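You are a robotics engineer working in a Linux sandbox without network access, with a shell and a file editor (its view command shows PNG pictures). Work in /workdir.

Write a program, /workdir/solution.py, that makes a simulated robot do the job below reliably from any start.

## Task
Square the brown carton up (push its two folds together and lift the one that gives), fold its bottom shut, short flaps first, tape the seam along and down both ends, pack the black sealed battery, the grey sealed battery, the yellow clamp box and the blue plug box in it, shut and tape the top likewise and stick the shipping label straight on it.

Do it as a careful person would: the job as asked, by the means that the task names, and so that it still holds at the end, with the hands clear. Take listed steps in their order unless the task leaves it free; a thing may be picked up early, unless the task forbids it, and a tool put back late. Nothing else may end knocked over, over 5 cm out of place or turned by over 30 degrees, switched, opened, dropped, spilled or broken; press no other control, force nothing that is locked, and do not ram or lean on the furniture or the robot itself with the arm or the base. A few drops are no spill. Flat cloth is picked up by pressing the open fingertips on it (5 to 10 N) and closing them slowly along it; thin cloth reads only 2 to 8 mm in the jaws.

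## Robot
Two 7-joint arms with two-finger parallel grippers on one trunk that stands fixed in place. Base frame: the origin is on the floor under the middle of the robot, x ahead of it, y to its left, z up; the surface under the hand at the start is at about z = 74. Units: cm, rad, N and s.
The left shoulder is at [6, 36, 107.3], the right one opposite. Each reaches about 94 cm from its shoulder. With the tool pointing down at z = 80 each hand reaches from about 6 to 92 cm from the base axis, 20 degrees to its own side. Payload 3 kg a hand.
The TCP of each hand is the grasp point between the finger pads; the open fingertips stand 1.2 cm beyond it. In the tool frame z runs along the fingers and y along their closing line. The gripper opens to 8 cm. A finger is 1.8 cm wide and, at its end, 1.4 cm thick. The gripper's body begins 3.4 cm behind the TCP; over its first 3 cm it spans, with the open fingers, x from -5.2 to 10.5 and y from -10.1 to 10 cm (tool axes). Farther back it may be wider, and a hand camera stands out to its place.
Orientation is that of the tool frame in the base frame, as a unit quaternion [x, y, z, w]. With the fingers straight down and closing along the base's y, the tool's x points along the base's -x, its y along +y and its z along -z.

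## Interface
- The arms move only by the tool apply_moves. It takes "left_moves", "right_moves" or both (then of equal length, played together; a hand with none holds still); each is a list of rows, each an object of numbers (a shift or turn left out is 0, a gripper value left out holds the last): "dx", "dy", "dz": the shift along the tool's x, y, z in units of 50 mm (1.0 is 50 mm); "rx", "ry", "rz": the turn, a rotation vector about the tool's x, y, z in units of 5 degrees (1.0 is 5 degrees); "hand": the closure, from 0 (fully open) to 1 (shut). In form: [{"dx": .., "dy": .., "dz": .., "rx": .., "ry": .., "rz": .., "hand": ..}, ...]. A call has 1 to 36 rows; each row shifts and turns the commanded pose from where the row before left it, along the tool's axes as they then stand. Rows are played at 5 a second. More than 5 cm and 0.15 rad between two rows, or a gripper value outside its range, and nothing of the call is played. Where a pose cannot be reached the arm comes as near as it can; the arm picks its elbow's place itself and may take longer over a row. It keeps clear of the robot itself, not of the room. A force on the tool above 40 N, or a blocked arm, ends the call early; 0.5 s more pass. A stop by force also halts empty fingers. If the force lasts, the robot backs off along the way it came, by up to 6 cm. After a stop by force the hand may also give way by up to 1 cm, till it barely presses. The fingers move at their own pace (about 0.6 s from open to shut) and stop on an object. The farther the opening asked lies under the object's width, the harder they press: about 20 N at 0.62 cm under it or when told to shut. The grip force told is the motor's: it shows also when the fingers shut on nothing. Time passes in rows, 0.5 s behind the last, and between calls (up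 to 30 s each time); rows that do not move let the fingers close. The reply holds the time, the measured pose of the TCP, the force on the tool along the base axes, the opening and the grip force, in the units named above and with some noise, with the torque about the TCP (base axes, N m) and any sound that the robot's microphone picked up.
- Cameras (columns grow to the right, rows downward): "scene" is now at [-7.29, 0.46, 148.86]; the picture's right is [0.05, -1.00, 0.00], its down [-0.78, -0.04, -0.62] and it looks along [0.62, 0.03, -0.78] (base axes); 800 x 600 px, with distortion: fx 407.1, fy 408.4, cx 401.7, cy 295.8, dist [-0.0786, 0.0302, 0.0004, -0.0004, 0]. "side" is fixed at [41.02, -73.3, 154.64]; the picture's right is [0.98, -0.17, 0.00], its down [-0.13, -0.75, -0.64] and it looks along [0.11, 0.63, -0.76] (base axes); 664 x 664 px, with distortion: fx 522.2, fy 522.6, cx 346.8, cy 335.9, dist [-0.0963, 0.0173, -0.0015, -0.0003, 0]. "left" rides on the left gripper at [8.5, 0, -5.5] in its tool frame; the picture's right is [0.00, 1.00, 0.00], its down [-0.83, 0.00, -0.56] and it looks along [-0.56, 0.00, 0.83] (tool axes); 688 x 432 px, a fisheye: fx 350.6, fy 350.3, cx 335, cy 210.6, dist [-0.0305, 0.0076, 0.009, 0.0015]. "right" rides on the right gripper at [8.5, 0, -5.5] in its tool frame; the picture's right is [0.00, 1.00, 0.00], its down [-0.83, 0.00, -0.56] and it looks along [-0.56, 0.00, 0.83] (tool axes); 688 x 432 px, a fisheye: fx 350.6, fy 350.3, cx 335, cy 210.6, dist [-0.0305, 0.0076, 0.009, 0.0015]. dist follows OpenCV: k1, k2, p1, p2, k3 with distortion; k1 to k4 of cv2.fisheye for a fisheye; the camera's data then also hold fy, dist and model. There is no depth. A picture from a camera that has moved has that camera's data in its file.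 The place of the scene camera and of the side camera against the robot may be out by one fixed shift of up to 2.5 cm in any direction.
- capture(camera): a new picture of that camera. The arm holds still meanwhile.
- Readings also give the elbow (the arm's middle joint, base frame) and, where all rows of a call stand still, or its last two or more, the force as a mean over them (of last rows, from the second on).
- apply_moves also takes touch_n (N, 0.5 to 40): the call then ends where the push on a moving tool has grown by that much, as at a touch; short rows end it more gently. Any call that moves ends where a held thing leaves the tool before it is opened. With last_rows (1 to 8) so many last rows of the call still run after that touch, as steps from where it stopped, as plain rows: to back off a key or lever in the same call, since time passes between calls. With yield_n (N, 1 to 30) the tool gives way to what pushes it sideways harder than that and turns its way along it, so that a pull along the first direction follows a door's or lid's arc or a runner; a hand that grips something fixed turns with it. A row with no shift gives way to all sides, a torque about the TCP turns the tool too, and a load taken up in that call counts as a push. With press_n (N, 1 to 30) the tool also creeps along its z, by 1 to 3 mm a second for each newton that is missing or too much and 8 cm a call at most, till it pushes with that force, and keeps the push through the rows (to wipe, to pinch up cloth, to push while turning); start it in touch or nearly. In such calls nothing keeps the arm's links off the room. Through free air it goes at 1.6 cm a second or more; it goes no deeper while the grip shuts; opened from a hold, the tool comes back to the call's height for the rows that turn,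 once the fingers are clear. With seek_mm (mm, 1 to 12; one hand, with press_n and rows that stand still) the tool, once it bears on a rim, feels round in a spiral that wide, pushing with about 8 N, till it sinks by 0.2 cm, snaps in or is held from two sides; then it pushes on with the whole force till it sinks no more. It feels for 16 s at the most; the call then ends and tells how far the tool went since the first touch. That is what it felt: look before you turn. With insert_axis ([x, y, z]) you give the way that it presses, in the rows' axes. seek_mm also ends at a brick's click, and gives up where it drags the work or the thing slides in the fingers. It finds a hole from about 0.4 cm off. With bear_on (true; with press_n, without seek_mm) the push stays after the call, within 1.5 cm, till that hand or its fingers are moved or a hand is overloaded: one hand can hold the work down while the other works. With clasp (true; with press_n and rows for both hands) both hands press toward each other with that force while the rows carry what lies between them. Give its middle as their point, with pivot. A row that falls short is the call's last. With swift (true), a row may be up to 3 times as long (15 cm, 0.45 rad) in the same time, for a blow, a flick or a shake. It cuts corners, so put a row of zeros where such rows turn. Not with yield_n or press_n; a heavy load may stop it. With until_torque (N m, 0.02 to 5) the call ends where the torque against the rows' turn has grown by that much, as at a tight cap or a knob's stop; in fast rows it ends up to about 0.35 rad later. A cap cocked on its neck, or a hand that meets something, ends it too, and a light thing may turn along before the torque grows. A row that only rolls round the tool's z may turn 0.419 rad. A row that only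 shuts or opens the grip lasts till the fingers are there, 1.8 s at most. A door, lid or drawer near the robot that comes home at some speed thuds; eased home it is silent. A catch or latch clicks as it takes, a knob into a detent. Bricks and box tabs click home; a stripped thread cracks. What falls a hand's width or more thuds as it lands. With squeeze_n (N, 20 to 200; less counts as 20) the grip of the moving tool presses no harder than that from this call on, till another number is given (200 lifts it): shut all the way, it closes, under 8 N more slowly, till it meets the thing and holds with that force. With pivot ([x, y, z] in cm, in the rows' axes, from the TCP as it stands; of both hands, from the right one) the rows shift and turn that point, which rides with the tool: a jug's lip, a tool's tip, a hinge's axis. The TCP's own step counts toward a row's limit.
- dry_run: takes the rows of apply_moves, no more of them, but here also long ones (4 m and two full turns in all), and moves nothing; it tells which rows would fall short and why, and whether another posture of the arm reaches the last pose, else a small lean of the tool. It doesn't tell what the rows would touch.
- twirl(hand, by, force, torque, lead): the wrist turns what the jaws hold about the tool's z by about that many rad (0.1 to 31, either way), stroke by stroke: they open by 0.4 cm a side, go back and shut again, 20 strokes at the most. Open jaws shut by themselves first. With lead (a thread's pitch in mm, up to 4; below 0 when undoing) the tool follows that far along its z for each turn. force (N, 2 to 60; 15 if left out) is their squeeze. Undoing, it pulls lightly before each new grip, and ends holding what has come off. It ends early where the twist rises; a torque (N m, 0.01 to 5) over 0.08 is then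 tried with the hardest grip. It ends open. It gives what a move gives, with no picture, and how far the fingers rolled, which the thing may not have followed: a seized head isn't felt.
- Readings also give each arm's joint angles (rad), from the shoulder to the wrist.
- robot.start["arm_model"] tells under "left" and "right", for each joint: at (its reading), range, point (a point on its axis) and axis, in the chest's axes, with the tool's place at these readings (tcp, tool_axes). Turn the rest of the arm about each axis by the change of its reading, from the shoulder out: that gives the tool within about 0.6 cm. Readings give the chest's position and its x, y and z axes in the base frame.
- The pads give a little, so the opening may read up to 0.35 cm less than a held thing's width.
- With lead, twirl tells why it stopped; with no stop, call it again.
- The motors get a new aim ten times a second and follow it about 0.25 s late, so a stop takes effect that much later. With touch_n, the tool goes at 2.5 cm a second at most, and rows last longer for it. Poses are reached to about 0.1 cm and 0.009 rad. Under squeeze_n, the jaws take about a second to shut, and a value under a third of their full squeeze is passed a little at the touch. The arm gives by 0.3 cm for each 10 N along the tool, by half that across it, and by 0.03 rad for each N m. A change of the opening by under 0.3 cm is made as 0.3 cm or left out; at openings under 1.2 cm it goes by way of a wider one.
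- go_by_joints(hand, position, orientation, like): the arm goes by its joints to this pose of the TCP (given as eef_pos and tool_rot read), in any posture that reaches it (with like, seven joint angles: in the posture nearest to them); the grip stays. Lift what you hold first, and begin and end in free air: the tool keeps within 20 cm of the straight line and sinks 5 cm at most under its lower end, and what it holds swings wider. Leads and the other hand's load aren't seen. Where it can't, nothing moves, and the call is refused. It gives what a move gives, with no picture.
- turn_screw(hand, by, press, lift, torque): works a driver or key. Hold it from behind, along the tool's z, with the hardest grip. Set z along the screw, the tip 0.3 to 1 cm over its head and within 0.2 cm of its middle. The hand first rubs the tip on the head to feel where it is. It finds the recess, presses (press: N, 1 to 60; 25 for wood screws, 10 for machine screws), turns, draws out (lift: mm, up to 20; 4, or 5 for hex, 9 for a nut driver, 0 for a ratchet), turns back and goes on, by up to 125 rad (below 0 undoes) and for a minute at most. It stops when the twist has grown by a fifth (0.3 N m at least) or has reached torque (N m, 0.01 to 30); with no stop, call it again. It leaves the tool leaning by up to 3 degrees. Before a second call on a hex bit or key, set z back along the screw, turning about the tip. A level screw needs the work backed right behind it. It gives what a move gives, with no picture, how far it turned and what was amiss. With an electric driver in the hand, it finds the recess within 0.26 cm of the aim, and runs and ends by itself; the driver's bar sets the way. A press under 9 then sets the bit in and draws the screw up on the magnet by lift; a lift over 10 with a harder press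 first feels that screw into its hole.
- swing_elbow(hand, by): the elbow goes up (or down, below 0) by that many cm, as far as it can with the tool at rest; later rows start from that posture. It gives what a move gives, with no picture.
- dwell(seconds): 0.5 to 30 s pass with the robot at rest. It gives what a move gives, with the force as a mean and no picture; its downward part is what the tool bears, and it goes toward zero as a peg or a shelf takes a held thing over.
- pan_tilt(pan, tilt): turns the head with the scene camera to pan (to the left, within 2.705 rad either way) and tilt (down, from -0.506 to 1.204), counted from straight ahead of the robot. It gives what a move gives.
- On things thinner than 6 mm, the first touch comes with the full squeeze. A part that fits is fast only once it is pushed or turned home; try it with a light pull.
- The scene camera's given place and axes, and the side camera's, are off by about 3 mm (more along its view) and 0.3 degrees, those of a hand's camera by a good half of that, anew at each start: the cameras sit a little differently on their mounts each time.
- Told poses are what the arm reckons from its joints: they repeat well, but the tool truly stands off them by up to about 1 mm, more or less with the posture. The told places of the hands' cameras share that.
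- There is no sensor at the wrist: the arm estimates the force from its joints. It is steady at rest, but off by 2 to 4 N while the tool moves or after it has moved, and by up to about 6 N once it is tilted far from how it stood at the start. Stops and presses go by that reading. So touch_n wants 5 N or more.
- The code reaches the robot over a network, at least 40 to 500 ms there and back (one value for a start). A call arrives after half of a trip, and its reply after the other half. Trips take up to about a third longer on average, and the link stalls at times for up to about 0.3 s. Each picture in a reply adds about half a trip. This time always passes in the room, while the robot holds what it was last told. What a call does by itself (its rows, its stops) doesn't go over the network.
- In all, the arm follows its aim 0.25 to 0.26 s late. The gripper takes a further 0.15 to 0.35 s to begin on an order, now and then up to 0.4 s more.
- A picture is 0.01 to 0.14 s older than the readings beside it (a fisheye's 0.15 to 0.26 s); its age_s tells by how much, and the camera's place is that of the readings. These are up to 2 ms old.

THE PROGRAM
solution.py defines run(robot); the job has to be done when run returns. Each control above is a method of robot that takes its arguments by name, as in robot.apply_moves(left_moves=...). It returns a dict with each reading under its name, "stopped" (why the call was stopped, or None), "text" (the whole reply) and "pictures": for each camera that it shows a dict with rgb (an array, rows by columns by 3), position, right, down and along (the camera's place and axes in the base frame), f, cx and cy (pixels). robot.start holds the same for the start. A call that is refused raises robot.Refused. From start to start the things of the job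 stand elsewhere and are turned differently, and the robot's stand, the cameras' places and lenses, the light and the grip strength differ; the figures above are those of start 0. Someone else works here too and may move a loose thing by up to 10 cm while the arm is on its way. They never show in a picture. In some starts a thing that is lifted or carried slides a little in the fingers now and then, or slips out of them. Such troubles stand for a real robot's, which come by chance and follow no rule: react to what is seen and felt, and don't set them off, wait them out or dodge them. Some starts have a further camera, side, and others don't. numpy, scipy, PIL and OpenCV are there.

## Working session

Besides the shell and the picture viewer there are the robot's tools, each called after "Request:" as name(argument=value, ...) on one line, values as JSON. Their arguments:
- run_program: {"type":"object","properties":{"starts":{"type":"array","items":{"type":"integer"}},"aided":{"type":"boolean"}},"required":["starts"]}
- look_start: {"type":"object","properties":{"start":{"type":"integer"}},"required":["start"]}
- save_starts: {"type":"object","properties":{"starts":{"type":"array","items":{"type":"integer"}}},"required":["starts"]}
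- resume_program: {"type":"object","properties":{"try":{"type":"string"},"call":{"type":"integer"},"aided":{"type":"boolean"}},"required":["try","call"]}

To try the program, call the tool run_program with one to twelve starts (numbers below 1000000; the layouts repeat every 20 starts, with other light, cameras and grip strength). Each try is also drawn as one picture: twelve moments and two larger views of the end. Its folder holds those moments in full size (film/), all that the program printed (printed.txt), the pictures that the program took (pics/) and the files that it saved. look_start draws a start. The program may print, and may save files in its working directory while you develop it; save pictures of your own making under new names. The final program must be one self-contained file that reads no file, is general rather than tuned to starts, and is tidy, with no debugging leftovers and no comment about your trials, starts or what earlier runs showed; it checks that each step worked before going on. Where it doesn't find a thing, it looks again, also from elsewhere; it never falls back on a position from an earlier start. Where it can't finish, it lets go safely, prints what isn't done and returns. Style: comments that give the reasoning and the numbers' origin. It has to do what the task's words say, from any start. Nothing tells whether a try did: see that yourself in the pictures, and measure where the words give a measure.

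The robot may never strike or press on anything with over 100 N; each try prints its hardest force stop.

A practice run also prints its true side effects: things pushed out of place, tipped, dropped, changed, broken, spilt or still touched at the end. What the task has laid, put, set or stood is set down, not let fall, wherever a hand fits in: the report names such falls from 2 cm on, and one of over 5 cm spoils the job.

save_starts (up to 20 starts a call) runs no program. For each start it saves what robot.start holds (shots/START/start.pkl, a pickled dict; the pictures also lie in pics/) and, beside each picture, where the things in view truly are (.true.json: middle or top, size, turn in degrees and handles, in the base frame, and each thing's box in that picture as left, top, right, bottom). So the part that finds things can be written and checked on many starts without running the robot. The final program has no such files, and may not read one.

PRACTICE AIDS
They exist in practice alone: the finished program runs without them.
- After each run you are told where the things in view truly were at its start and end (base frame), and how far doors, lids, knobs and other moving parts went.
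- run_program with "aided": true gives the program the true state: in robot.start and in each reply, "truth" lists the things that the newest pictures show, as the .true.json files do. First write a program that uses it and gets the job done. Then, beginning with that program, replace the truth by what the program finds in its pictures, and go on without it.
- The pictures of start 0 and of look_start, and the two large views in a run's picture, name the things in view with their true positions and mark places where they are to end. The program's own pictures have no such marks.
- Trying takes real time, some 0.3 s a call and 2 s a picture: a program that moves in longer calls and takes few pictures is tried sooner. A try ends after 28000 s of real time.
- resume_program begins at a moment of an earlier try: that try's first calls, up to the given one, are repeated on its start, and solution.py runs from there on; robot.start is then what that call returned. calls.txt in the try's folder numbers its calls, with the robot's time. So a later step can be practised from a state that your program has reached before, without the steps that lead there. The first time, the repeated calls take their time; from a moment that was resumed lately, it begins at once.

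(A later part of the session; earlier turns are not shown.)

```bash
cd /workdir && ls runs/132_start171; cat ls_; head -c 5000 runs/132_start171/log.txt; cat runs/132_start171/printed.txt | head
```

```text
calls.txt
film
film.png
log.txt
pics
pics.jsonl
printed.txt
solution.py
steps.jsonl
#!/bin/bash
# ls_ runprefix : one-line events per run
for d in /workdir/runs/$1*; do echo "## $(basename $d) $(grep -c . $d/printed.txt)"; grep -E 'TROUBLE|FAILED|!!|# label|taped False|thud|crack|still_there \((np.)?False|run_tape.*snap|find_item' $d/log.txt | grep -vE "TOUCH|snap, rip|rip, snap, rip" | awk 'NR>4 || !/find_item/' | sed -E 's/ [fkrl][bt]=-?[0-9]+//g; s/B\[[^ ]* //; s/ J\[[^ ]*//; s/(bla|blu|gre|yel)\[[^ ]* //g; s/ w=[0-9]+//; s/np\.//; s/ +/ /g; s/\(the readings.*//; s/(run_tape:[0-9]+) R[^ ]* (F[^ ]* g[^ ]*).* snap/\1 \2 snap/' | cut -c1-${2:-170}; done
=== STEP 4 taping the bottom
 333.1 park:131 L[41.9,42.0,110.0] F[-0,1,0] g8.0 R[42.0,-42.0,109.9] F[-2,-0,-1] g8.0 B[51.8,7.6,92.1]/180 fb=53 kb=51 J[-0.2,-0.6,-0.0,2.6,-0.0,1.2,-0.9][2.1,0.8,-2.4,2.5,0.5,1.3,-1.4]  
 338.0 park:133 L[41.9,42.0,110.0] F[0,1,0] g8.0 R[42.0,-42.0,110.0] F[-4,1,-1] g8.0  J[-0.2,-0.6,-0.0,2.6,-0.0,1.2,-0.9][-0.1,-0.6,-0.1,2.6,-0.1,1.2,-0.9]  
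 340.7 hold_shut:1035 L[44.5,8.0,101.4] F[-2,3,2] g8.0 B[51.8,7.6,92.1]/180 fb=53 kb=51 w=88 J[0.5,-0.3,0.2,2.7,0.9,0.2,-1.0]  
 343.2 hold_shut:1036 L[44.5,8.1,94.8] F[0,2,9] g7.9 B[51.6,7.2,92.1]/-179 fb=85 ft=2 kb=87  
 344.9 hold_shut:1037 L[44.5,7.8,94.4] F[-5,2,14] g7.9 B[51.7,6.9,92.1]/-179 kt=2  
 347.7 watch:141 R[45.0,-9.6,114.3] F[-3,0,-1] g8.0 B[51.7,6.9,92.1]/-179 kt=3 J[0.4,-0.5,0.2,2.5,0.1,0.8,-1.1]  
 347.7 watch:143 PIC ['scene']
 347.7 watch:143 PIC ['right']
       > refine [51.8  7.4  2.8  3.3 90.  88.  90.  90. ] fit 0.70
       > see_box ((51.8, 7.4, 2.8 deg), array([90., 88., 90., 90.]), 'B[51.7,6.9,92.1]/-179 kt=3')
 351.4 park:131 R[42.0,-42.1,110.0] F[-4,3,1] g8.0  J[-0.0,-0.6,-0.1,2.6,-0.1,1.2,-0.9]  
 353.4 see_gun:887 R[34.8,-41.3,96.6] F[-2,2,1] g8.0 B[51.7,6.9,92.1]/-178 kt=3 J[-0.1,-0.5,-0.0,2.9,-0.2,1.0,-0.6]  
 353.4 see_gun:889 PIC ['right']
       > refine [ 39.6 -35.6  34.6] fit 0.99
       > refine [ 39.6 -35.6  34.6] fit 0.99
 357.9 take_gun:911 R[36.7,-39.8,81.0] F[-3,1,1] g5.5 B[51.7,6.9,92.1]/-178 G[39.5,-35.6,76.9]/35/t0 J[-1.6,-0.5,1.8,2.9,1.6,0.5,-1.9]  
 360.4 take_gun:912 R[36.6,-39.8,77.0] F[-2,-1,-1] g5.5   
 361.7 take_gun:913 L[44.5,7.7,94.4] F[-5,2,15] g7.9 R[36.6,-39.8,76.9] F[-2,-0,-1] g2.7 B[51.7,6.9,92.1]/-178 Gh[-2.0,-0.0,-0.0]/35/t0  
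 364.0 take_gun:914 R[38.9,-38.2,77.0] F[-5,-1,-1] g2.7 B[51.7,6.9,92.1]/-178 Gh[0.1,0.1,0.1]/34/t0  
 365.3 take_gun:915 L[44.5,7.7,94.4] F[-5,2,15] g7.9 R[38.9,-38.2,76.9] F[-5,1,2] g2.2/33N B[51.7,6.9,92.1]/-178 Gh[0.1,-0.1,-0.0]/35/t0  
       > take_gun ((39.6, -35.6, 34.6 deg), '[40.1, -35.2, 76.9] 35.0 t0')
 365.3 gun_in_han:951 PIC ['right']
       > gun_in_hand [-0.6  0. ]
 368.8 start_tape:1000 R[38.2,-38.8,88.4] F[-2,3,-4] g2.2/33N B[51.7,6.9,92.1]/-178  
 375.1 start_tape:1002 R[69.5,8.1,103.0] F[0,2,-4] g2.2/32N B[51.7,6.9,92.1]/-178 w=88  
 375.1 gun_in_han:951 PIC ['right']
       > gun_in_hand [-1.  0.]
 376.3 feel:988 R[69.2,8.1,102.9] F[-0,1,-3] g2.2/33N B[51.7,6.9,92.1]/-178 Gh[0.1,-0.1,0.0]/25/t91 w=88  
 377.1 feel:988 R[68.8,8.1,103.0] F[0,0,-4] g2.2/33N B[51.7,6.9,92.1]/-178 Gh[-0.0,-0.1,-0.1]/25/t91 w=88  
 378.0 feel:988 R[68.4,8.0,103.0] F[-0,2,-4] g2.2/33N B[51.7,6.9,92.1]/-178 Gh[0.0,-0.0,-0.0]/25/t91 w=88  
 378.9 feel:988 R[68.0,8.0,103.0] F[-0,3,-4] g2.2/32N B[51.7,6.9,92.1]/-178 Gh[-0.0,-0.1,-0.0]/25/t91 w=88  
 379.8 feel:988 R[67.7,8.0,103.0] F[1,2,-4] g2.2/32N B[51.7,6.9,92.1]/-178 Gh[-0.0,-0.1,-0.1]/22/t91 w=88  
 380.7 feel:988 R[67.4,7.9,103.1] F[4,3,-5] g2.2/33N B[51.7,6.9,92.1]/-178 Gh[-0.0,-0.1,-0.0]/17/t91 w=88  
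       > feel (array([13.12,  0.  , 11.82]), np.True_, array([13.43, -0.06, 11.87]))
 381.6 feel:988 R[67.2,8.0,103.1] F[7,2,-5] g2.2/33N B[51.7,6.9,92.1]/-178 Gh[0.0,-0.1,-0.0]/10/t91 w=88  
 382.5 feel:988 R[67.0,7.9,103.1] F[8,2,-5] g2.2/33N B[51.7,6.9,92.1]/-178 Gh[0.1,-0.1,0.1]/9/t91 w=88  
       > feel (array([12.52,  0.  , 11.82]), np.True_, array([13.2 , -0.16, 11.84]))
 384.4 start_tape:1013 R[66.9,7.9,106.4] F[6,3,-5] g2.2/32N B[51.7,6.9,92.1]/-178 w=88 rip 
 388.1 start_tape:1020 R[63.9,8.0,112.0] F[1,2,-6] g2.2/33N B[51.7,6.9,92.1]/-178 rip 
 388.9 feel:988 R[63.9,8.0,111.7] F[0,1,-5] g2.2/33N B[51.7,6.9,92.1]/-178 Gh[-0.1,-0.1,-0.0]/7/t91  
 389.9 feel:988 R[64.0,8.0,111.4] F[-0,2,-3] g2.2/32N B[51.7,6.9,92.1]/-178 Gh[-0.0,-0.1,-0.0]/7/t91  
 390.8 feel:988 R[63.9,8.0,111.4] F[0,3,4] g2.2/33N B[51.7,6.9,92.1]/-178 Gh[-0.1,-0.0,-0.0]/7/t91 rip 
       > feel (array([11.53,  0.  , 19.77]), np.True_, array([11.41, -0.  , 20.04]))
 393.8 run_tape:1052 R[56.0,7.5,111.4] F[1,5,4] g2.2/33N B[51.7,6.9,92.1]/-178 Gh[-0.0,-0.0,-0.0]/6/t91 J[-1.6,-0.4,2.0,2.0,1.9,1.3,0.8] rip, rip 
 396.8 run_tape:1055 L[49.5,13.7,97.8] F[-1,3,-1] g8.0 B[51.7,6.9,92.1]/-178 Gh[-0.0,-0.0,0.0]/7/t91 w=88 J[0.5,-0.1,-0.2,2.5,1.0,0.7,-2.0]  
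 398.2 run_tape:1057 L[49.5,13.6,94.6] F[-3,3,0] g8.0 B[51.7,6.9,92.1]/-178 Gh[-0.0,-0.0,-0.1]/7/t91 w=88 J[0.5,-0.0,-0.2,2.5,1.1,0.7,-2.1]  
 399.9 run_tape:1058 L[49.5,13.6,94.4] F[-6,4,14] g8.0 B[51.7,6.9,92.1]/-178 Gh[-0.0,-0.1,-0.0]/7/t91 w=88  
 407.8 run_tape:1061 R[32.2,6.4,107.6] F[2,2,2] g2.3/32N B[51.7,6.9,92.1]/-178 Gh[0.0,0.0,-0.1]/3/t90 w=88 J[-1.4,0.4,2.3,2.7,2.3,0.7,-0.5] rip, rip, rip, rip 
 412.1 run_tape:1061 R[23.1,5.1,101.6] F[1,0,-4] g2.2/33N B[51.7,6.9,92.1]/-178 Gh[-0.1,-0.1,-0.1]/5/t90 w=88 J[-1.4,0.4,2.4,2.9,2.5,0.9,-1.1] rip 
 412.1 gun_in_han:951 PIC ['right']
       > gun_in_hand [-0.6  0. ]
 413.5 end_tape:1077 R[23.2,5.2,102.0] F[1,1,-4] g2.2/32N B[51.7,6.9,92.1]/-178 w=88 J[-1.4,0.4,2.4,2.9,2.5,0.9,-1.1]  
 414.6 feel:988 R[23.7,5.2,102.0] F[1,2,-3] 
```

```bash
cd /workdir && cat dbg.py; ./ls_ 130 160 | head -90
```

```text
# ===== practice-only logging =====
import sys as _sys, json as _json, time as _time, traceback as _tb
_log = open('log.txt', 'w')
def LOG(*a): print(*a, file=_log, flush=True)
_T = {}; _W = ['']
JOINTS = True
_J0 = solid.__code__.co_firstlineno - 6
def _carton():
    o = []
    for n, v in _T.items():
        if n == 'brown carton inside': o.append('B%s/%d' % (v['top'], v['yaw']))
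        elif n == 'brown carton' and abs(v['tilt'] - 90) > 1: o.append('C%s/%d/t%d' % (v['centre'], v['yaw'], v['tilt']))
        elif n.endswith('flap') and 1.5 <= abs(v['now']) and abs(v['now'] - 90) > 1.5: o.append('%s=%d' % (''.join(w[:1] if w != 'back' else 'k' for w in n.split()[2:4]), round(v['now'])))
        elif n == 'red tape gun' and any(w in _W[0] for w in ('gun', 'run_tape', 'experi', 'feel')): o.append('G%s/%d/t%d' % (v['centre'], v['yaw'], v['tilt']) if _job[0].arms.gap('right') > 3 else 'Gh%s/%d/t%d' % (np.round((v['centre'] - _job[0].arms.pose('right')[0]) @ _job[0].arms.pose('right')[1] @ GUN_SLANT.T - V(GUN_GRIP[0], 1.83, 0), 1).tolist(), v['yaw'], v['tilt']))
        elif n in GOODS and 'put_in' in _W[0] and v['centre'][1] < 20: o.append('%s%s/%d/t%d' % (n[:3], v['centre'], v['yaw'], v['tilt']))
        elif n.endswith('left wall'): o.append('w=%d' % v['now'])
    return ' '.join(sorted(o)).replace(', ', ',')
def _where():
    f = _sys._getframe(2)
    while f.f_code.co_name in ('go', 'one', 'travel', 'jaws', 'bear', 'wait', 'take', 'view', 'unwind', '<listcomp>', '<dictcomp>'): f = f.f_back
    return '%s:%d' % (f.f_code.co_name[:10], f.f_lineno - _J0)
_take = Arms.take
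_prev = ''
_moved = [HANDS]
_go = Arms.go
def go(self, left=None, right=None, **k):
    _moved[0] = [h for h, w in zip(HANDS, (left, right)) if w is not None]
    try: return _go(self, left, right, **k)
    finally: _moved[0] = HANDS
Arms.go = go
def _logged(self, reply):
    _take(self, reply)
    if reply.get('truth') is not None:
        _T.clear(); _T.update({t['name']: t for t in reply['truth']})
    if reply.get('pictures'):
        LOG('%6.1f %s PIC %s' % (self.now['time_s'], _where(), list(reply['pictures'])))
        with open('pics.jsonl', 'a') as f: f.write(_json.dumps(dict(t=reply.get('time_s'), at=_where(), cam=list(reply['pictures']), truth=reply.get('truth'), gap={h: self.gap(h) for h in HANDS}, state=_dump(_job[0]))) + '\n')
        return reply
    global _prev
    _W[0] = _where(); c = _carton(); c, _prev = ('' if c == _prev else c), c
    L = self.now; r = lambda v: '[' + ','.join('%.0f' % x for x in v) + ']'; q = lambda v: '[' + ','.join('%.1f' % x for x in v) + ']'
    short = [k[:12] + str(reply[k]) for k in reply if 'out of reach' in k]
    LOG('%6.1f' % L['time_s'], _where(), *['%s%s F%s g%.1f%s' % (h[0].upper(), q(L[h + '_eef_pos']), r(L[h + '_force']), L[h + '_finger_gap'], '/%dN' % L[h + '_finger_force'] if L[h + '_finger_force'] > 5 and L[h + '_finger_gap'] > 1 else '') for h in HANDS if h in _moved[0]], c,
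        *(['J' + ''.join(q(L[h + '_joint angles']) for h in HANDS if h in _moved[0])] if JOINTS and {_sys._getframe(k).f_code.co_name for k in (1, 2, 3)} & {'travel', 'unwind', 'run_tape', 'end_tape', 'return_gun'} or short else []), reply.get('heard') or '', ('!! ' + reply['stopped'][11:130].replace('the force on the tool changed by as much as was asked', 'TOUCH').split('; the comm')[0]) if reply.get('stopped') else '', *short)
    return reply
Arms.take = _logged
def _dump(o):
    if isinstance(o, Job): return {k: _dump(v) for k, v in vars(o).items() if k not in ('robot', 'arms', 'put_back')}
    if isinstance(o, Place): return ['#P', float(o.x), float(o.y), float(o.yaw), o.side]
    if isinstance(o, Item): return ['#I', o.name, _dump(o.place), list(o.size)]
    if isinstance(o, np.ndarray): return ['#A', o.tolist()]
    if isinstance(o, dict): return {k: _dump(v) for k, v in o.items()}
    if isinstance(o, (list, tuple)): return [_dump(v) for v in o]
    return o.item() if isinstance(o, np.generic) else o
def _load(o):
    if isinstance(o, dict): return {k: _load(v) for k, v in o.items()}
    if isinstance(o, list) and o and o[0] == '#P': return Place(*o[1:])
    if isinstance(o, list) and o and o[0] == '#I': return Item(o[1], _load(o[2]), tuple(o[3]))
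    if isinstance(o, list) and o and o[0] == '#A': return np.array(o[1])
    if isinstance(o, list): return [_load(v) for v in o]
    return o
def _tr(n):
    t = _T.get(n); return t and '%s %s t%s' % (t.get('centre') or t.get('top'), t['yaw'], t.get('tilt'))
def _wrap(owner, name, show):
    f = getattr(owner, name) if owner else globals()[name]
    def g(*a, **k):
        r = f(*a, **k); LOG('       >', name, show(r, *a)); return r
    setattr(owner, name, g) if owner else globals().__setitem__(name, g)
_wrap(Job, 'see_flat', lambda r, j: (j.flat, _tr('brown carton')))
_wrap(Job, 'count_in', lambda r, j: (round(j.filled), list(j.items)))
_wrap(Job, 'gun_in_hand', lambda r, j: np.round(r, 1))
_wrap(Job, 'taped', lambda r, j: r)
_lg = Job.let_go
def _let_go(j):
    e = _sys.exc_info()[1]; e and LOG('TROUBLE', repr(e)[:120], [f.name + ':' + str(f.lineno - _J0) for f in _tb.extract_tb(e.__traceback__)][-4:]); _lg(j)
Job.let_go = _let_go
_wrap(Job, 'see_tube', lambda r, j: (j.flat, round(j.opened), _tr('brown carton'), _carton()))
_wrap(Job, 'see_box', lambda r, j, *a: (j.box, np.round(j.flaps), _carton()))
_wrap(Job, 'still_there', lambda r, j, n: (r, n, j.items[n].place, j.items[n].size, _tr(n)))
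_wrap(Job, 'find_item', lambda r, j, n, *a: (n, j.items[n].place, j.items[n].size, _tr(n)))
_wrap(Job, 'choose_station', lambda r, j: (j.station, j.start))
_wrap(Job, 'find_gun', lambda r, j, *a: (j.gun, j.gun.side, _tr('red tape gun')))
_wrap(Job, 'take_gun', lambda r, j: (j.gun, _tr('red tape gun')))
_wrap(Job, 'take_label', lambda r, j: (j.label, _tr('shipping label')))
_wrap(Job, 'feel', lambda r, j, *a: (np.round(r[0], 2), r[1], np.round(j.roller_at(), 2)))
_wrap(Job, 'put_in', lambda r, j, i, *a: (i.name, _tr(i.name)))
_wrap(Arms, 'reaches', lambda r, a, h, w: (r, np.round(w[-1][0]), np.round(w[-1][1][:, 2], 1)))
_refine = refine
def refine(*a, **k):
    r = _refine(*a, **k)
    if _sys._getframe(1).f_code.co_name in ('fitted', 'see_tube', 'survey'): LOG('       > refine', np.round(r[0], 1), 'fit %.2f' % r[1])
    return r
_job = [None]
_steps = Job.steps
def _all_steps(self):
    _job[0] = self
    if RESUME: vars(self).update(_load(RESUME['state']))
    def logged(k, name, step):
        def go():
            LOG('=== STEP', k, name)
            with open('steps.jsonl', 'a') as f: f.write(_json.dumps(dict(step=k, t=self.arms.now['time_s'], state=_dump(self))) + '\n')
            try: step()
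            except BaseException as e:
                LOG('FAILED', repr(e), ''.join(_tb.format_tb(e.__traceback__)[-3:]) if not isinstance(e, Trouble) else [f.name + ':' + str(f.lineno) for f in _tb.extract_tb(e.__traceback__)]); raise
        return name, go
    return [logged(k, *s) for k, s in enumerate(_steps(self))][RESUME['step'] if RESUME else 0:LAST + 1]
Job.steps = _all_steps
## 130_start180 0
 633.1 pick:326 L[72.0,42.9,85.9] F[-0,-0,0] g3.4 !! row 4 (left hand): the held thing left the tool
 738.2 pick:326 L[62.1,40.9,86.0] F[0,2,-0] g0.0 !! row 4 (left hand): the held thing left the tool
## 130_start182 0
 26.9 pick:326 L[35.0,42.1,85.9] F[-1,1,-2] g0.0 !! row 4 (left hand): the held thing left the tool
 42.5 pick:326 L[35.0,42.2,86.7] F[-0,-0,-2] g0.0 !! row 4 (left hand): the held thing left the tool
 > still_there (False, 'yellow clamp box', (77.4, 43.9, 270.0 deg), (8.5, 5.0, 4.0), None)
 920.7 start_tape:1000 R[43.5,-35.6,84.8] F[-2,-1,-0] g0.0 !! row 10 (right hand): the held thing left the tool
TROUBLE Trouble('stopped in row 10 (right hand): the held thing left the tool; the commanded pose is now the measured one') ['run_tape:1038', 'start_tape:1000',
## 130_start185 0
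## 130_start188 0
TROUBLE Trouble('a pose is out of reach') ['once:1111', 'return_gun:938', 'go:1338', 'go:-590']
## 130_start189 0
 620.7 carry:340 L[50.9,19.4,101.0] F[0,2,-0] g0.0 thud !! row 17 (left hand): the held thing left the tool
 > find_item ('black sealed battery', (52.0, 23.6, 125.0 deg), (9.7, 4.3, 5.2), None)
## 130_start190 0
 87.1 pick:326 L[80.2,-1.7,86.5] F[0,-0,1] g2.2 !! row 4 (left hand): the held thing left the tool
 411.3 run_tape:1049 F[0,3,3] g2.2/44N snap 
 > taped False
TROUBLE Trouble('the tape does not lie along the whole seam and down both ends') ['attempt:114', 'once:1115']
 > taped False
 961.5 start_tape:1000 R[53.5,-55.5,86.9] F[1,1,-2] g0.0 !! row 11 (right hand): the held thing left the tool
TROUBLE Trouble('stopped in row 11 (right hand): the held thing left the tool; the commanded pose is now the measured one') ['run_tape:1038', 'start_tape:1000',
## 130_start191 0
 32.3 carry:340 L[50.6,38.4,88.0] F[0,-2,0] g3.6 !! row 4 (left hand): the held thing left the tool
 > find_item ('blue plug box', (52.8, 37.4, -96.5 deg), (8.0, 4.5, 4.5), None)
TROUBLE Trouble('the grey sealed battery cannot be reached') ['lay_out_flat:486', 'clear_way:458', 'pick:315', 'choose_grip:290']
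 > find_item ('yellow clamp box', (67.0, 14.9, -16.4 deg), (8.5, 5.0, 4.0), None)
 > find_item ('blue plug box', (71.5, 41.4, -89.8 deg), (8.0, 4.5, 4.5), None)
 > find_item ('black sealed battery', (73.5, 31.3, 89.8 deg), (9.7, 4.3, 5.2), None)
 > find_item ('grey sealed battery', (50.8, 23.5, 16.3 deg), (9.7, 2.5, 5.2), None)
 403.8 start_tape:1000 R[38.1,-38.6,88.4] F[2,-0,-1] g0.0 !! row 12 (right hand): the held thing left the tool
TROUBLE Trouble('stopped in row 12 (right hand): the held thing left the tool; the commanded pose is now the measured one') ['run_tape:1038', 'start_tape:1000',
TROUBLE Trouble('a pose is out of reach') ['once:1111', 'return_gun:938', 'go:1338', 'go:-590']
1060.8 start_tape:1000 R[38.1,-38.6,88.4] F[-0,1,0] g0.0 !! row 12 (right hand): the held thing left the tool
TROUBLE Trouble('stopped in row 12 (right hand): the held thing left the tool; the commanded pose is now the measured one') ['run_tape:1038', 'start_tape:1000',
## 130_start193 0
## 130_start194 0
TROUBLE Trouble('a pose is out of reach') ['drag:474', 'travel:-576', 'go:1338', 'go:-590']
 > find_item ('yellow clamp box', (66.4, 43.5, 90.7 deg), (8.5, 5.0, 4.0), None)
 > find_item ('blue plug box', (69.1, 34.1, 64.2 deg), (8.0, 4.5, 4.5), None)
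 > find_item ('black sealed battery', (46.7, 50.5, 181.3 deg), (9.7, 4.3, 5.2), None)
 > find_item ('grey sealed battery', (57.6, 49.5, 1.0 deg), (9.7, 2.5, 5.2), None)
## 130_start195 0
## 130_start196 0
 > find_item ('blue plug box', (61.2, 31.7, -73.4 deg), (8.0, 4.5, 4.5), None)
 > still_there (False, 'blue plug box', (61.2, 31.7, -73.4 deg), (8.0, 4.5, 4.5), None)
## 130_start198 0
```

```bash
cd /workdir && tail -c +5001 runs/132_start171/log.txt | cut -c1-190 | head -60; ./mk; python3 -c "import ast;ast.parse(open('solution.py').read())"; tail -3 solution.py
```

```text
g2.2/32N B[51.7,6.9,92.1]/-178 Gh[-0.1,-0.1,-0.0]/5/t90 w=88  
 415.6 feel:988 R[24.1,5.3,101.9] F[-5,1,-4] g2.2/33N B[51.9,7.0,92.1]/-178 Gh[-0.1,-0.1,-0.0]/6/t90 w=88 rip 
 416.6 feel:988 R[24.3,5.2,101.9] F[-6,1,-4] g2.2/33N B[52.0,7.0,92.1]/-178 Gh[-0.1,-0.2,0.0]/6/t90 w=88  
 417.5 feel:988 R[24.4,5.2,101.9] F[-7,1,-3] g2.2/32N B[52.0,7.0,92.1]/-178 Gh[-0.1,-0.2,-0.1]/6/t90 w=88  
       > feel (array([-12.96,   0.  ,  18.02]), np.True_, array([-13.48,  -0.07,  17.59]))
 417.5 gun_in_han:951 PIC ['right']
       > gun_in_hand [-0.1  0. ]
 420.1 end_tape:1086 R[24.4,5.3,96.9] F[-4,3,-3] g2.2/33N B[52.0,7.0,92.1]/-178 w=88 J[-1.4,0.2,2.3,2.9,2.5,1.1,-1.0] rip 
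 422.8 end_tape:1090 R[29.3,6.2,101.5] F[-2,2,-5] g2.2/33N  J[-1.4,0.3,2.3,2.7,2.4,0.8,-0.5] snap 
 425.3 end_tape:1094 R[27.1,0.5,103.4] F[-1,4,-7] g2.2/32N  J[-1.5,0.6,2.2,2.8,1.8,0.6,-0.1]  
 427.6 end_tape:1096 R[31.9,-9.5,95.4] F[-3,4,-4] g2.2/33N  J[-1.9,0.5,2.6,2.9,0.6,0.5,0.5]  
 429.6 run_tape:1066 L[49.4,25.7,101.8] F[-2,3,-0] g8.0 B[51.9,7.0,92.1]/-178 Gh[-0.1,-0.2,-0.0]/-15/t40 J[0.3,-0.2,-0.3,2.5,0.8,0.9,-2.0]  
 430.9 return_gun:936 R[38.4,-14.3,92.6] F[-3,3,-5] g2.2/33N B[51.9,7.0,92.1]/-178 Gh[-0.1,-0.1,-0.0]/-13/t30 J[-2.0,0.3,2.5,2.8,0.5,0.4,0.4]  
 430.9 gun_in_han:951 PIC ['right']
       > gun_in_hand [-0.7  0. ]
 433.7 return_gun:938 R[38.2,-38.8,88.3] F[-2,2,-4] g2.2/33N B[51.9,7.0,92.1]/-178 Gh[0.0,-0.1,0.2]/58/t25 w=88 J[-2.1,0.3,1.8,2.7,-0.1,0.9,-1.1]  
 437.6 return_gun:939 R[38.3,-38.8,77.5] F[-3,-0,-0] g2.2/32N B[51.9,7.0,92.1]/-178 Gh[-0.0,-0.1,0.1]/34/t2 w=88 J[-0.6,0.3,0.4,3.0,-0.0,-0.2,-0.8]  
 439.1 return_gun:940 R[38.2,-38.8,76.9] F[-5,0,-2] g2.2/32N B[51.9,7.0,92.1]/-178 Gh[-0.1,-0.1,0.0]/35/t0 w=88 J[-0.6,0.3,0.4,3.0,-0.0,-0.2,-0.8]  !! row 3 (right hand): TOUCH
 440.9 return_gun:941 L[49.4,25.6,101.8] F[-2,4,0] g8.0 R[38.2,-38.8,77.1] F[-4,1,2] g3.6 B[51.9,7.0,92.1]/-178 G[39.7,-35.7,76.9]/35/t0 w=88 J[0.3,-0.2,-0.3,2.5,0.8,0.9,-2.0][-0.6,0.3,0.4,3
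 443.9 return_gun:943 R[37.4,-39.3,89.0] F[-0,0,-2] g3.6  J[-0.9,-0.6,1.1,3.0,1.1,0.6,-1.5]  
 446.6 see_gun:887 R[34.8,-40.9,96.7] F[-2,2,0] g8.0  J[-1.0,-0.9,1.0,2.8,0.6,1.2,-1.2]  
 446.6 see_gun:889 PIC ['right']
       > refine [ 39.8 -35.7  34.5] fit 0.98
       > refine [ 39.8 -35.8  34.5] fit 0.97
 450.0 park:131 L[41.6,42.0,109.4] F[1,1,0] g8.0 R[42.2,-42.0,109.9] F[-4,2,0] g8.0 B[51.9,7.0,92.1]/-178 J[-0.1,-0.6,-0.0,2.6,-0.0,1.2,-0.9][-1.0,-0.8,0.7,2.5,0.5,1.3,-1.4]  
 452.5 park:133 L[41.6,42.0,109.4] F[0,1,-0] g8.0 R[42.0,-42.0,110.0] F[-2,1,0] g8.0  J[-0.1,-0.6,-0.0,2.6,-0.0,1.2,-0.9][-0.1,-0.6,-0.1,2.6,-0.1,1.2,-0.9]  
 455.2 watch:141 L[44.9,25.0,114.4] F[0,1,-0] g8.0 R[44.8,-10.2,114.4] F[-4,-0,0] g8.0 B[51.9,7.0,92.1]/-178 w=88 J[0.3,-0.7,-0.0,2.6,0.1,0.9,-1.4][0.4,-0.5,0.2,2.5,0.1,0.8,-1.1]  
 455.2 watch:143 PIC ['left']
 455.2 watch:143 PIC ['right']
       > refine [51.9  7.2  1.4  1.1 86.7 90.  90.  90. ] fit 0.80
       > see_box ((51.9, 7.2, 1.4 deg), array([87., 90., 90., 90.]), 'B[51.9,7.0,92.1]/-178 w=88')
 459.3 taped:1105 L[67.8,10.7,102.9] F[1,1,-0] g8.0 R[36.0,3.8,102.8] F[-3,1,1] g8.0  J[0.4,0.4,-0.0,1.6,0.0,1.1,-2.7][0.2,-0.1,0.7,2.3,0.1,0.9,0.8]  
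 459.3 taped:1108 PIC ['left']
 459.3 taped:1108 PIC ['right']
       > taped True
inf = math.inf
RESUME = None
LAST = 99
```

Request:
run_program(starts=[200,201,202,203,204,205,206,207,208,209,210,211], aided=true)

```text
start 200: the program ran to its end; ended at 1011 s after 440 calls; force stops 0; side effects: none; picture: runs/133_start200/film.png
truly, at the start (base frame, cm): brown carton middle [43.2, -5.8, 74.2], turned -82.0 degrees; black sealed battery middle [40.6, 14.4, 76.9], turned 77.0 degrees; brown carton inside top [38.8, -6.5, 82.8], turned -82.0 degrees; grey sealed battery middle [58.9, 22.3, 76.9], turned -57.0 degrees; yellow clamp box middle [48.5, 32.6, 76.0], turned 30.0 degrees; blue plug box middle [66.3, 3.9, 76.2], turned 57.0 degrees; shipping label middle [72.8, -38.3, 81.5], turned -95.0 degrees; brown carton back top flap middle [55.0, -21.3, 75.2], turned to 0.0 degrees (shut 90.0, open 0.0); brown carton right top flap middle [55.1, -24.8, 74.5], turned to -0.0 degrees (shut 90.0, open 0.0); label feeder middle [75.4, -38.5, 77.7], turned -95.0 degrees; brown carton back wall middle [45.7, -22.7, 75.2], turned to 178.0 degrees (shut 90.0, open 0.0); brown carton right wall middle [46.2, -26.2, 74.5], turned to 2.0 degrees (shut 90.0, open 0.0); carton leaflet middle [93.8, -23.7, 87.3], turned -91.0 degrees; red tape gun middle [50.1, -49.4, 76.9], turned 31.0 degrees; brown carton front top flap middle [52.5, -4.5, 74.2], turned to 0.0 degrees (shut 90.0, open 0.0); brown carton left top flap middle [51.6, -1.1, 74.9], turned to 0.0 degrees (shut 90.0, open 0.0)
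truly, at the end (base frame, cm): brown carton middle [51.6, 15.8, 79.2], turned 0.0 degrees; black sealed battery middle [46.6, 4.6, 77.6], turned 90.0 degrees; brown carton inside top [51.6, 7.1, 74.8], turned 0.0 degrees; grey sealed battery middle [52.9, 4.4, 77.2], turned -91.0 degrees; yellow clamp box middle [60.7, 4.2, 76.7], turned -90.0 degrees; blue plug box middle [42.1, 4.4, 77.0], turned 90.0 degrees; shipping label middle [52.1, 3.0, 84.5], turned -91.0 degrees; red tape gun middle [50.6, -49.4, 76.9], turned 30.0 degrees; brown carton front top flap middle [51.6, 11.4, 84.3], turned to 90.2 degrees (shut 90.0, open 0.0); brown carton left top flap middle [43.9, 7.2, 83.9], turned to 89.9 degrees (shut 90.0, open 0.0)
truly, parts that move: brown carton back top flap turns from 90 (shut) to 0 (open) degrees: 0 at the start, -71.3 to 90.3 on the way, 90.1 at the end; brown carton right top flap turns from 90 (shut) to 0 (open) degrees: -0 at the start, -0 to 113.8 on the way, 89.9 at the end; brown carton back wall turns from 90 (shut) to 0 (open) degrees: 178 at the start, 46.2 to 178 on the way, 91.4 at the end; brown carton right wall turns from 90 (shut) to 0 (open) degrees: 2 at the start, 2 to 133.8 on the way, 88.6 at the end; brown carton front top flap turns from 90 (shut) to 0 (open) degrees: 0 at the start, -1.5 to 90.3 on the way, 90.2 at the end; brown carton left top flap turns from 90 (shut) to 0 (open) degrees: 0 at the start, -0.7 to 113 on the way, 89.9 at the end; brown carton right bottom flap turns from 90 (shut) to 0 (open) degrees: -0 at the start, -0 to 115.1 on the way, 89.7 at the end; brown carton back bottom flap turns from 90 (shut) to 0 (open) degrees: 0 at the start, -63.3 to 90.3 on the way, 90 at the end

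start 201: the program ran to its end; ended at 946 s after 431 calls; force stops 0; side effects: none; picture: runs/133_start201/film.png
truly, at the start (base frame, cm): brown carton middle [43.1, 8.4, 74.2], turned -83.0 degrees; black sealed battery middle [45.0, 26.8, 76.9], turned -179.0 degrees; brown carton inside top [38.7, 7.8, 82.8], turned -83.0 degrees; grey sealed battery middle [37.6, 39.5, 76.9], turned 81.0 degrees; yellow clamp box middle [63.9, 15.5, 76.0], turned 167.0 degrees; blue plug box middle [64.9, 40.4, 76.2], turned 139.0 degrees; shipping label middle [63.0, -34.0, 81.5], turned -91.0 degrees; brown carton back top flap middle [54.5, -7.4, 75.2], turned to 0.0 degrees (shut 90.0, open 0.0); brown carton right top flap middle [54.5, -10.9, 74.5], turned to -0.0 degrees (shut 90.0, open 0.0); brown carton back wall middle [45.1, -8.5, 75.2], turned to 178.0 degrees (shut 90.0, open 0.0); brown carton right wall middle [45.6, -12.0, 74.5], turned to 2.0 degrees (shut 90.0, open 0.0); brown carton back bottom flap middle [35.8, -9.6, 75.2], turned to 0.0 degrees (shut 90.0, open 0.0); brown carton right bottom flap middle [36.6, -13.1, 74.5], turned to -0.0 degrees (shut 90.0, open 0.0); red tape gun middle [39.4, -34.7, 76.9], turned 34.0 degrees; label feeder middle [65.6, -34.0, 77.7], turned -91.0 degrees; brown carton front top flap middle [52.4, 9.5, 74.2], turned to 0.0 degrees (shut 90.0, open 0.0)
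truly, at the end (base frame, cm): brown carton middle [50.5, 15.6, 79.2], turned -1.0 degrees; black sealed battery middle [45.2, 4.5, 77.6], turned 90.0 degrees; brown carton inside top [50.4, 6.9, 74.8], turned -1.0 degrees; grey sealed battery middle [51.7, 4.3, 77.2], turned 88.0 degrees; yellow clamp box middle [59.9, 3.9, 76.7], turned 89.0 degrees; blue plug box middle [40.8, 4.5, 77.0], turned 90.0 degrees; shipping label middle [50.8, 2.7, 84.5], turned -91.0 degrees; red tape gun middle [39.3, -34.4, 76.9], turned 34.0 degrees; label feeder middle [65.6, -34.0, 77.7], turned -91.0 degrees; brown carton front top flap middle [50.5, 11.3, 84.3], turned to 90.2 degrees (shut 90.0, open 0.0); brown carton left top flap middle [42.6, 7.1, 83.9], turned to 89.9 degrees (shut 90.0, open 0.0)
truly, parts that move: brown carton back top flap turns from 90 (shut) to 0 (open) degrees: 0 at the start, -71.4 to 90.3 on the way, 90.1 at the end; brown carton right top flap turns from 90 (shut) to 0 (open) degrees: -0 at the start, -0 to 113.1 on the way, 89.9 at the end; brown carton back wall turns from 90 (shut) to 0 (open) degrees: 178 at the start, 45.4 to 178 on the way, 91 at the end; brown carton right wall turns from 90 (shut) to 0 (open) degrees: 2 at the start, 2 to 134.6 on the way, 89 at the end; brown carton back bottom flap turns from 90 (shut) to 0 (open) degrees: 0 at the start, -63.3 to 90.3 on the way, 90 at the end; brown carton right bottom flap turns from 90 (shut) to 0 (open) degrees: -0 at the start, -0 to 114.9 on the way, 89.7 at the end; brown carton front top flap turns from 90 (shut) to 0 (open) degrees: 0 at the start, -0.2 to 90.3 on the way, 90.2 at the end; brown carton left wall turns from 90 (shut) to 0 (open) degrees: 2 at the start, 2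 to 134.6 on the way, 89 at the end

start 202: the program ran to its end; ended at 992 s after 468 calls; force stops 0; side effects: none; picture: runs/133_start202/film.png
truly, at the start (base frame, cm): brown carton middle [44.3, 8.2, 74.2], turned -74.0 degrees; black sealed battery middle [48.5, 29.0, 76.9], turned -165.0 degrees; brown carton inside top [40.0, 7.0, 82.8], turned -74.0 degrees; grey sealed battery middle [35.0, 41.9, 76.9], turned -62.0 degrees; yellow clamp box middle [44.9, 40.9, 76.0], turned 171.0 degrees; blue plug box middle [59.9, 32.0, 76.2], turned 115.0 degrees; shipping label middle [67.0, -28.1, 81.5], turned -86.0 degrees; brown carton back top flap middle [57.9, -5.6, 75.2], turned to 0.0 degrees (shut 90.0, open 0.0); brown carton back wall middle [48.9, -8.1, 75.2], turned to 178.0 degrees (shut 90.0, open 0.0); brown carton front top flap middle [53.4, 10.8, 74.2], turned to 0.0 degrees (shut 90.0, open 0.0); brown carton left top flap middle [52.0, 14.0, 74.9], turned to 0.0 degrees (shut 90.0, open 0.0); carton leaflet middle [87.6, 2.9, 87.3], turned -91.0 degrees; brown carton left wall middle [43.4, 11.6, 74.9], turned to 2.0 degrees (shut 90.0, open 0.0); brown carton back bottom flap middle [39.9, -10.7, 75.2], turned to 0.0 degrees (shut 90.0, open 0.0); label feeder middle [69.6, -27.9, 77.7], turned -86.0 degrees; brown carton front bottom flap middle [35.3, 5.7, 74.2], turned to 0.0 degrees (shut 90.0, open 0.0)
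truly, at the end (base frame, cm): brown carton middle [52.4, 16.1, 79.2], turned 0.0 degrees; black sealed battery middle [47.0, 4.8, 77.6], turned 90.0 degrees; brown carton inside top [52.3, 7.4, 74.8], turned 0.0 degrees; grey sealed battery middle [53.5, 4.8, 77.2], turned -90.0 degrees; yellow clamp box middle [61.6, 4.7, 76.7], turned 90.0 degrees; blue plug box middle [42.6, 4.8, 77.0], turned 90.0 degrees; shipping label middle [53.3, 3.3, 84.5], turned -91.0 degrees; red tape gun middle [44.3, -32.9, 76.9], turned 33.0 degrees; brown carton front top flap middle [52.4, 11.8, 84.3], turned to 90.2 degrees (shut 90.0, open 0.0); brown carton left top flap middle [44.5, 7.5, 83.9], turned to 89.9 degrees (shut 90.0, open 0.0); label feeder middle [69.6, -27.9, 77.7], turned -86.0 degrees
truly, parts that move: brown carton back top flap turns from 90 (shut) to 0 (open) degrees: 0 at the start, -70.5 to 90.3 on the way, 90.1 at the end; brown carton back wall turns from 90 (shut) to 0 (open) degrees: 178 at the start, 45.9 to 178 on the way, 90.2 at the end; brown carton front top flap turns from 90 (shut) to 0 (open) degrees: 0 at the start, -1 to 90.3 on the way, 90.2 at the end; brown carton left top flap turns from 90 (shut) to 0 (open) degrees: 0 at the start, -0.3 to 113.6 on the way, 89.9 at the end; brown carton left wall turns from 90 (shut) to 0 (open) degrees: 2 at the start, 2 to 134.1 on the way, 89.9 at the end; brown carton back bottom flap turns from 90 (shut) to 0 (open) degrees: 0 at the start, -63.2 to 90.3 on the way, 90 at the end; brown carton front bottom flap turns from 90 (shut) to 0 (open) degrees: 0 at the start, -1 to 90.3 on the way, 90 at the end; brown carton left bottom flap turns from 90 (shut) to 0 (open) degrees: 0 at the start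, 0 to 113.9 on the way, 89.7 at the end

start 203: the program ran to its end; ended at 962 s after 439 calls; force stops 0; side effects: none; picture: runs/133_start203/film.png
truly, at the start (base frame, cm): brown carton middle [39.1, 5.9, 74.2], turned -95.0 degrees; black sealed battery middle [68.8, 19.3, 76.9], turned -55.0 degrees; brown carton inside top [34.7, 6.2, 82.8], turned -95.0 degrees; grey sealed battery middle [32.9, 28.0, 76.9], turned -74.0 degrees; yellow clamp box middle [42.6, 33.9, 76.0], turned -144.0 degrees; blue plug box middle [55.4, 25.1, 76.2], turned -166.0 degrees; shipping label middle [61.1, -36.6, 81.5], turned -86.0 degrees; carton leaflet middle [85.9, -13.5, 87.3], turned -93.0 degrees; brown carton back top flap middle [47.0, -11.9, 75.2], turned to 0.0 degrees (shut 90.0, open 0.0); brown carton right top flap middle [46.3, -15.4, 74.5], turned to -0.0 degrees (shut 90.0, open 0.0); label feeder middle [63.7, -36.4, 77.7], turned -86.0 degrees; brown carton front top flap middle [48.5, 5.0, 74.2], turned to 0.0 degrees (shut 90.0, open 0.0); brown carton left top flap middle [48.4, 8.6, 74.9], turned to 0.0 degrees (shut 90.0, open 0.0); brown carton back wall middle [37.7, -11.1, 75.2], turned to 178.0 degrees (shut 90.0, open 0.0); brown carton right wall middle [37.4, -14.6, 74.5], turned to 2.0 degrees (shut 90.0, open 0.0); brown carton left wall middle [39.5, 9.4, 74.9], turned to 2.0 degrees (shut 90.0, open 0.0)
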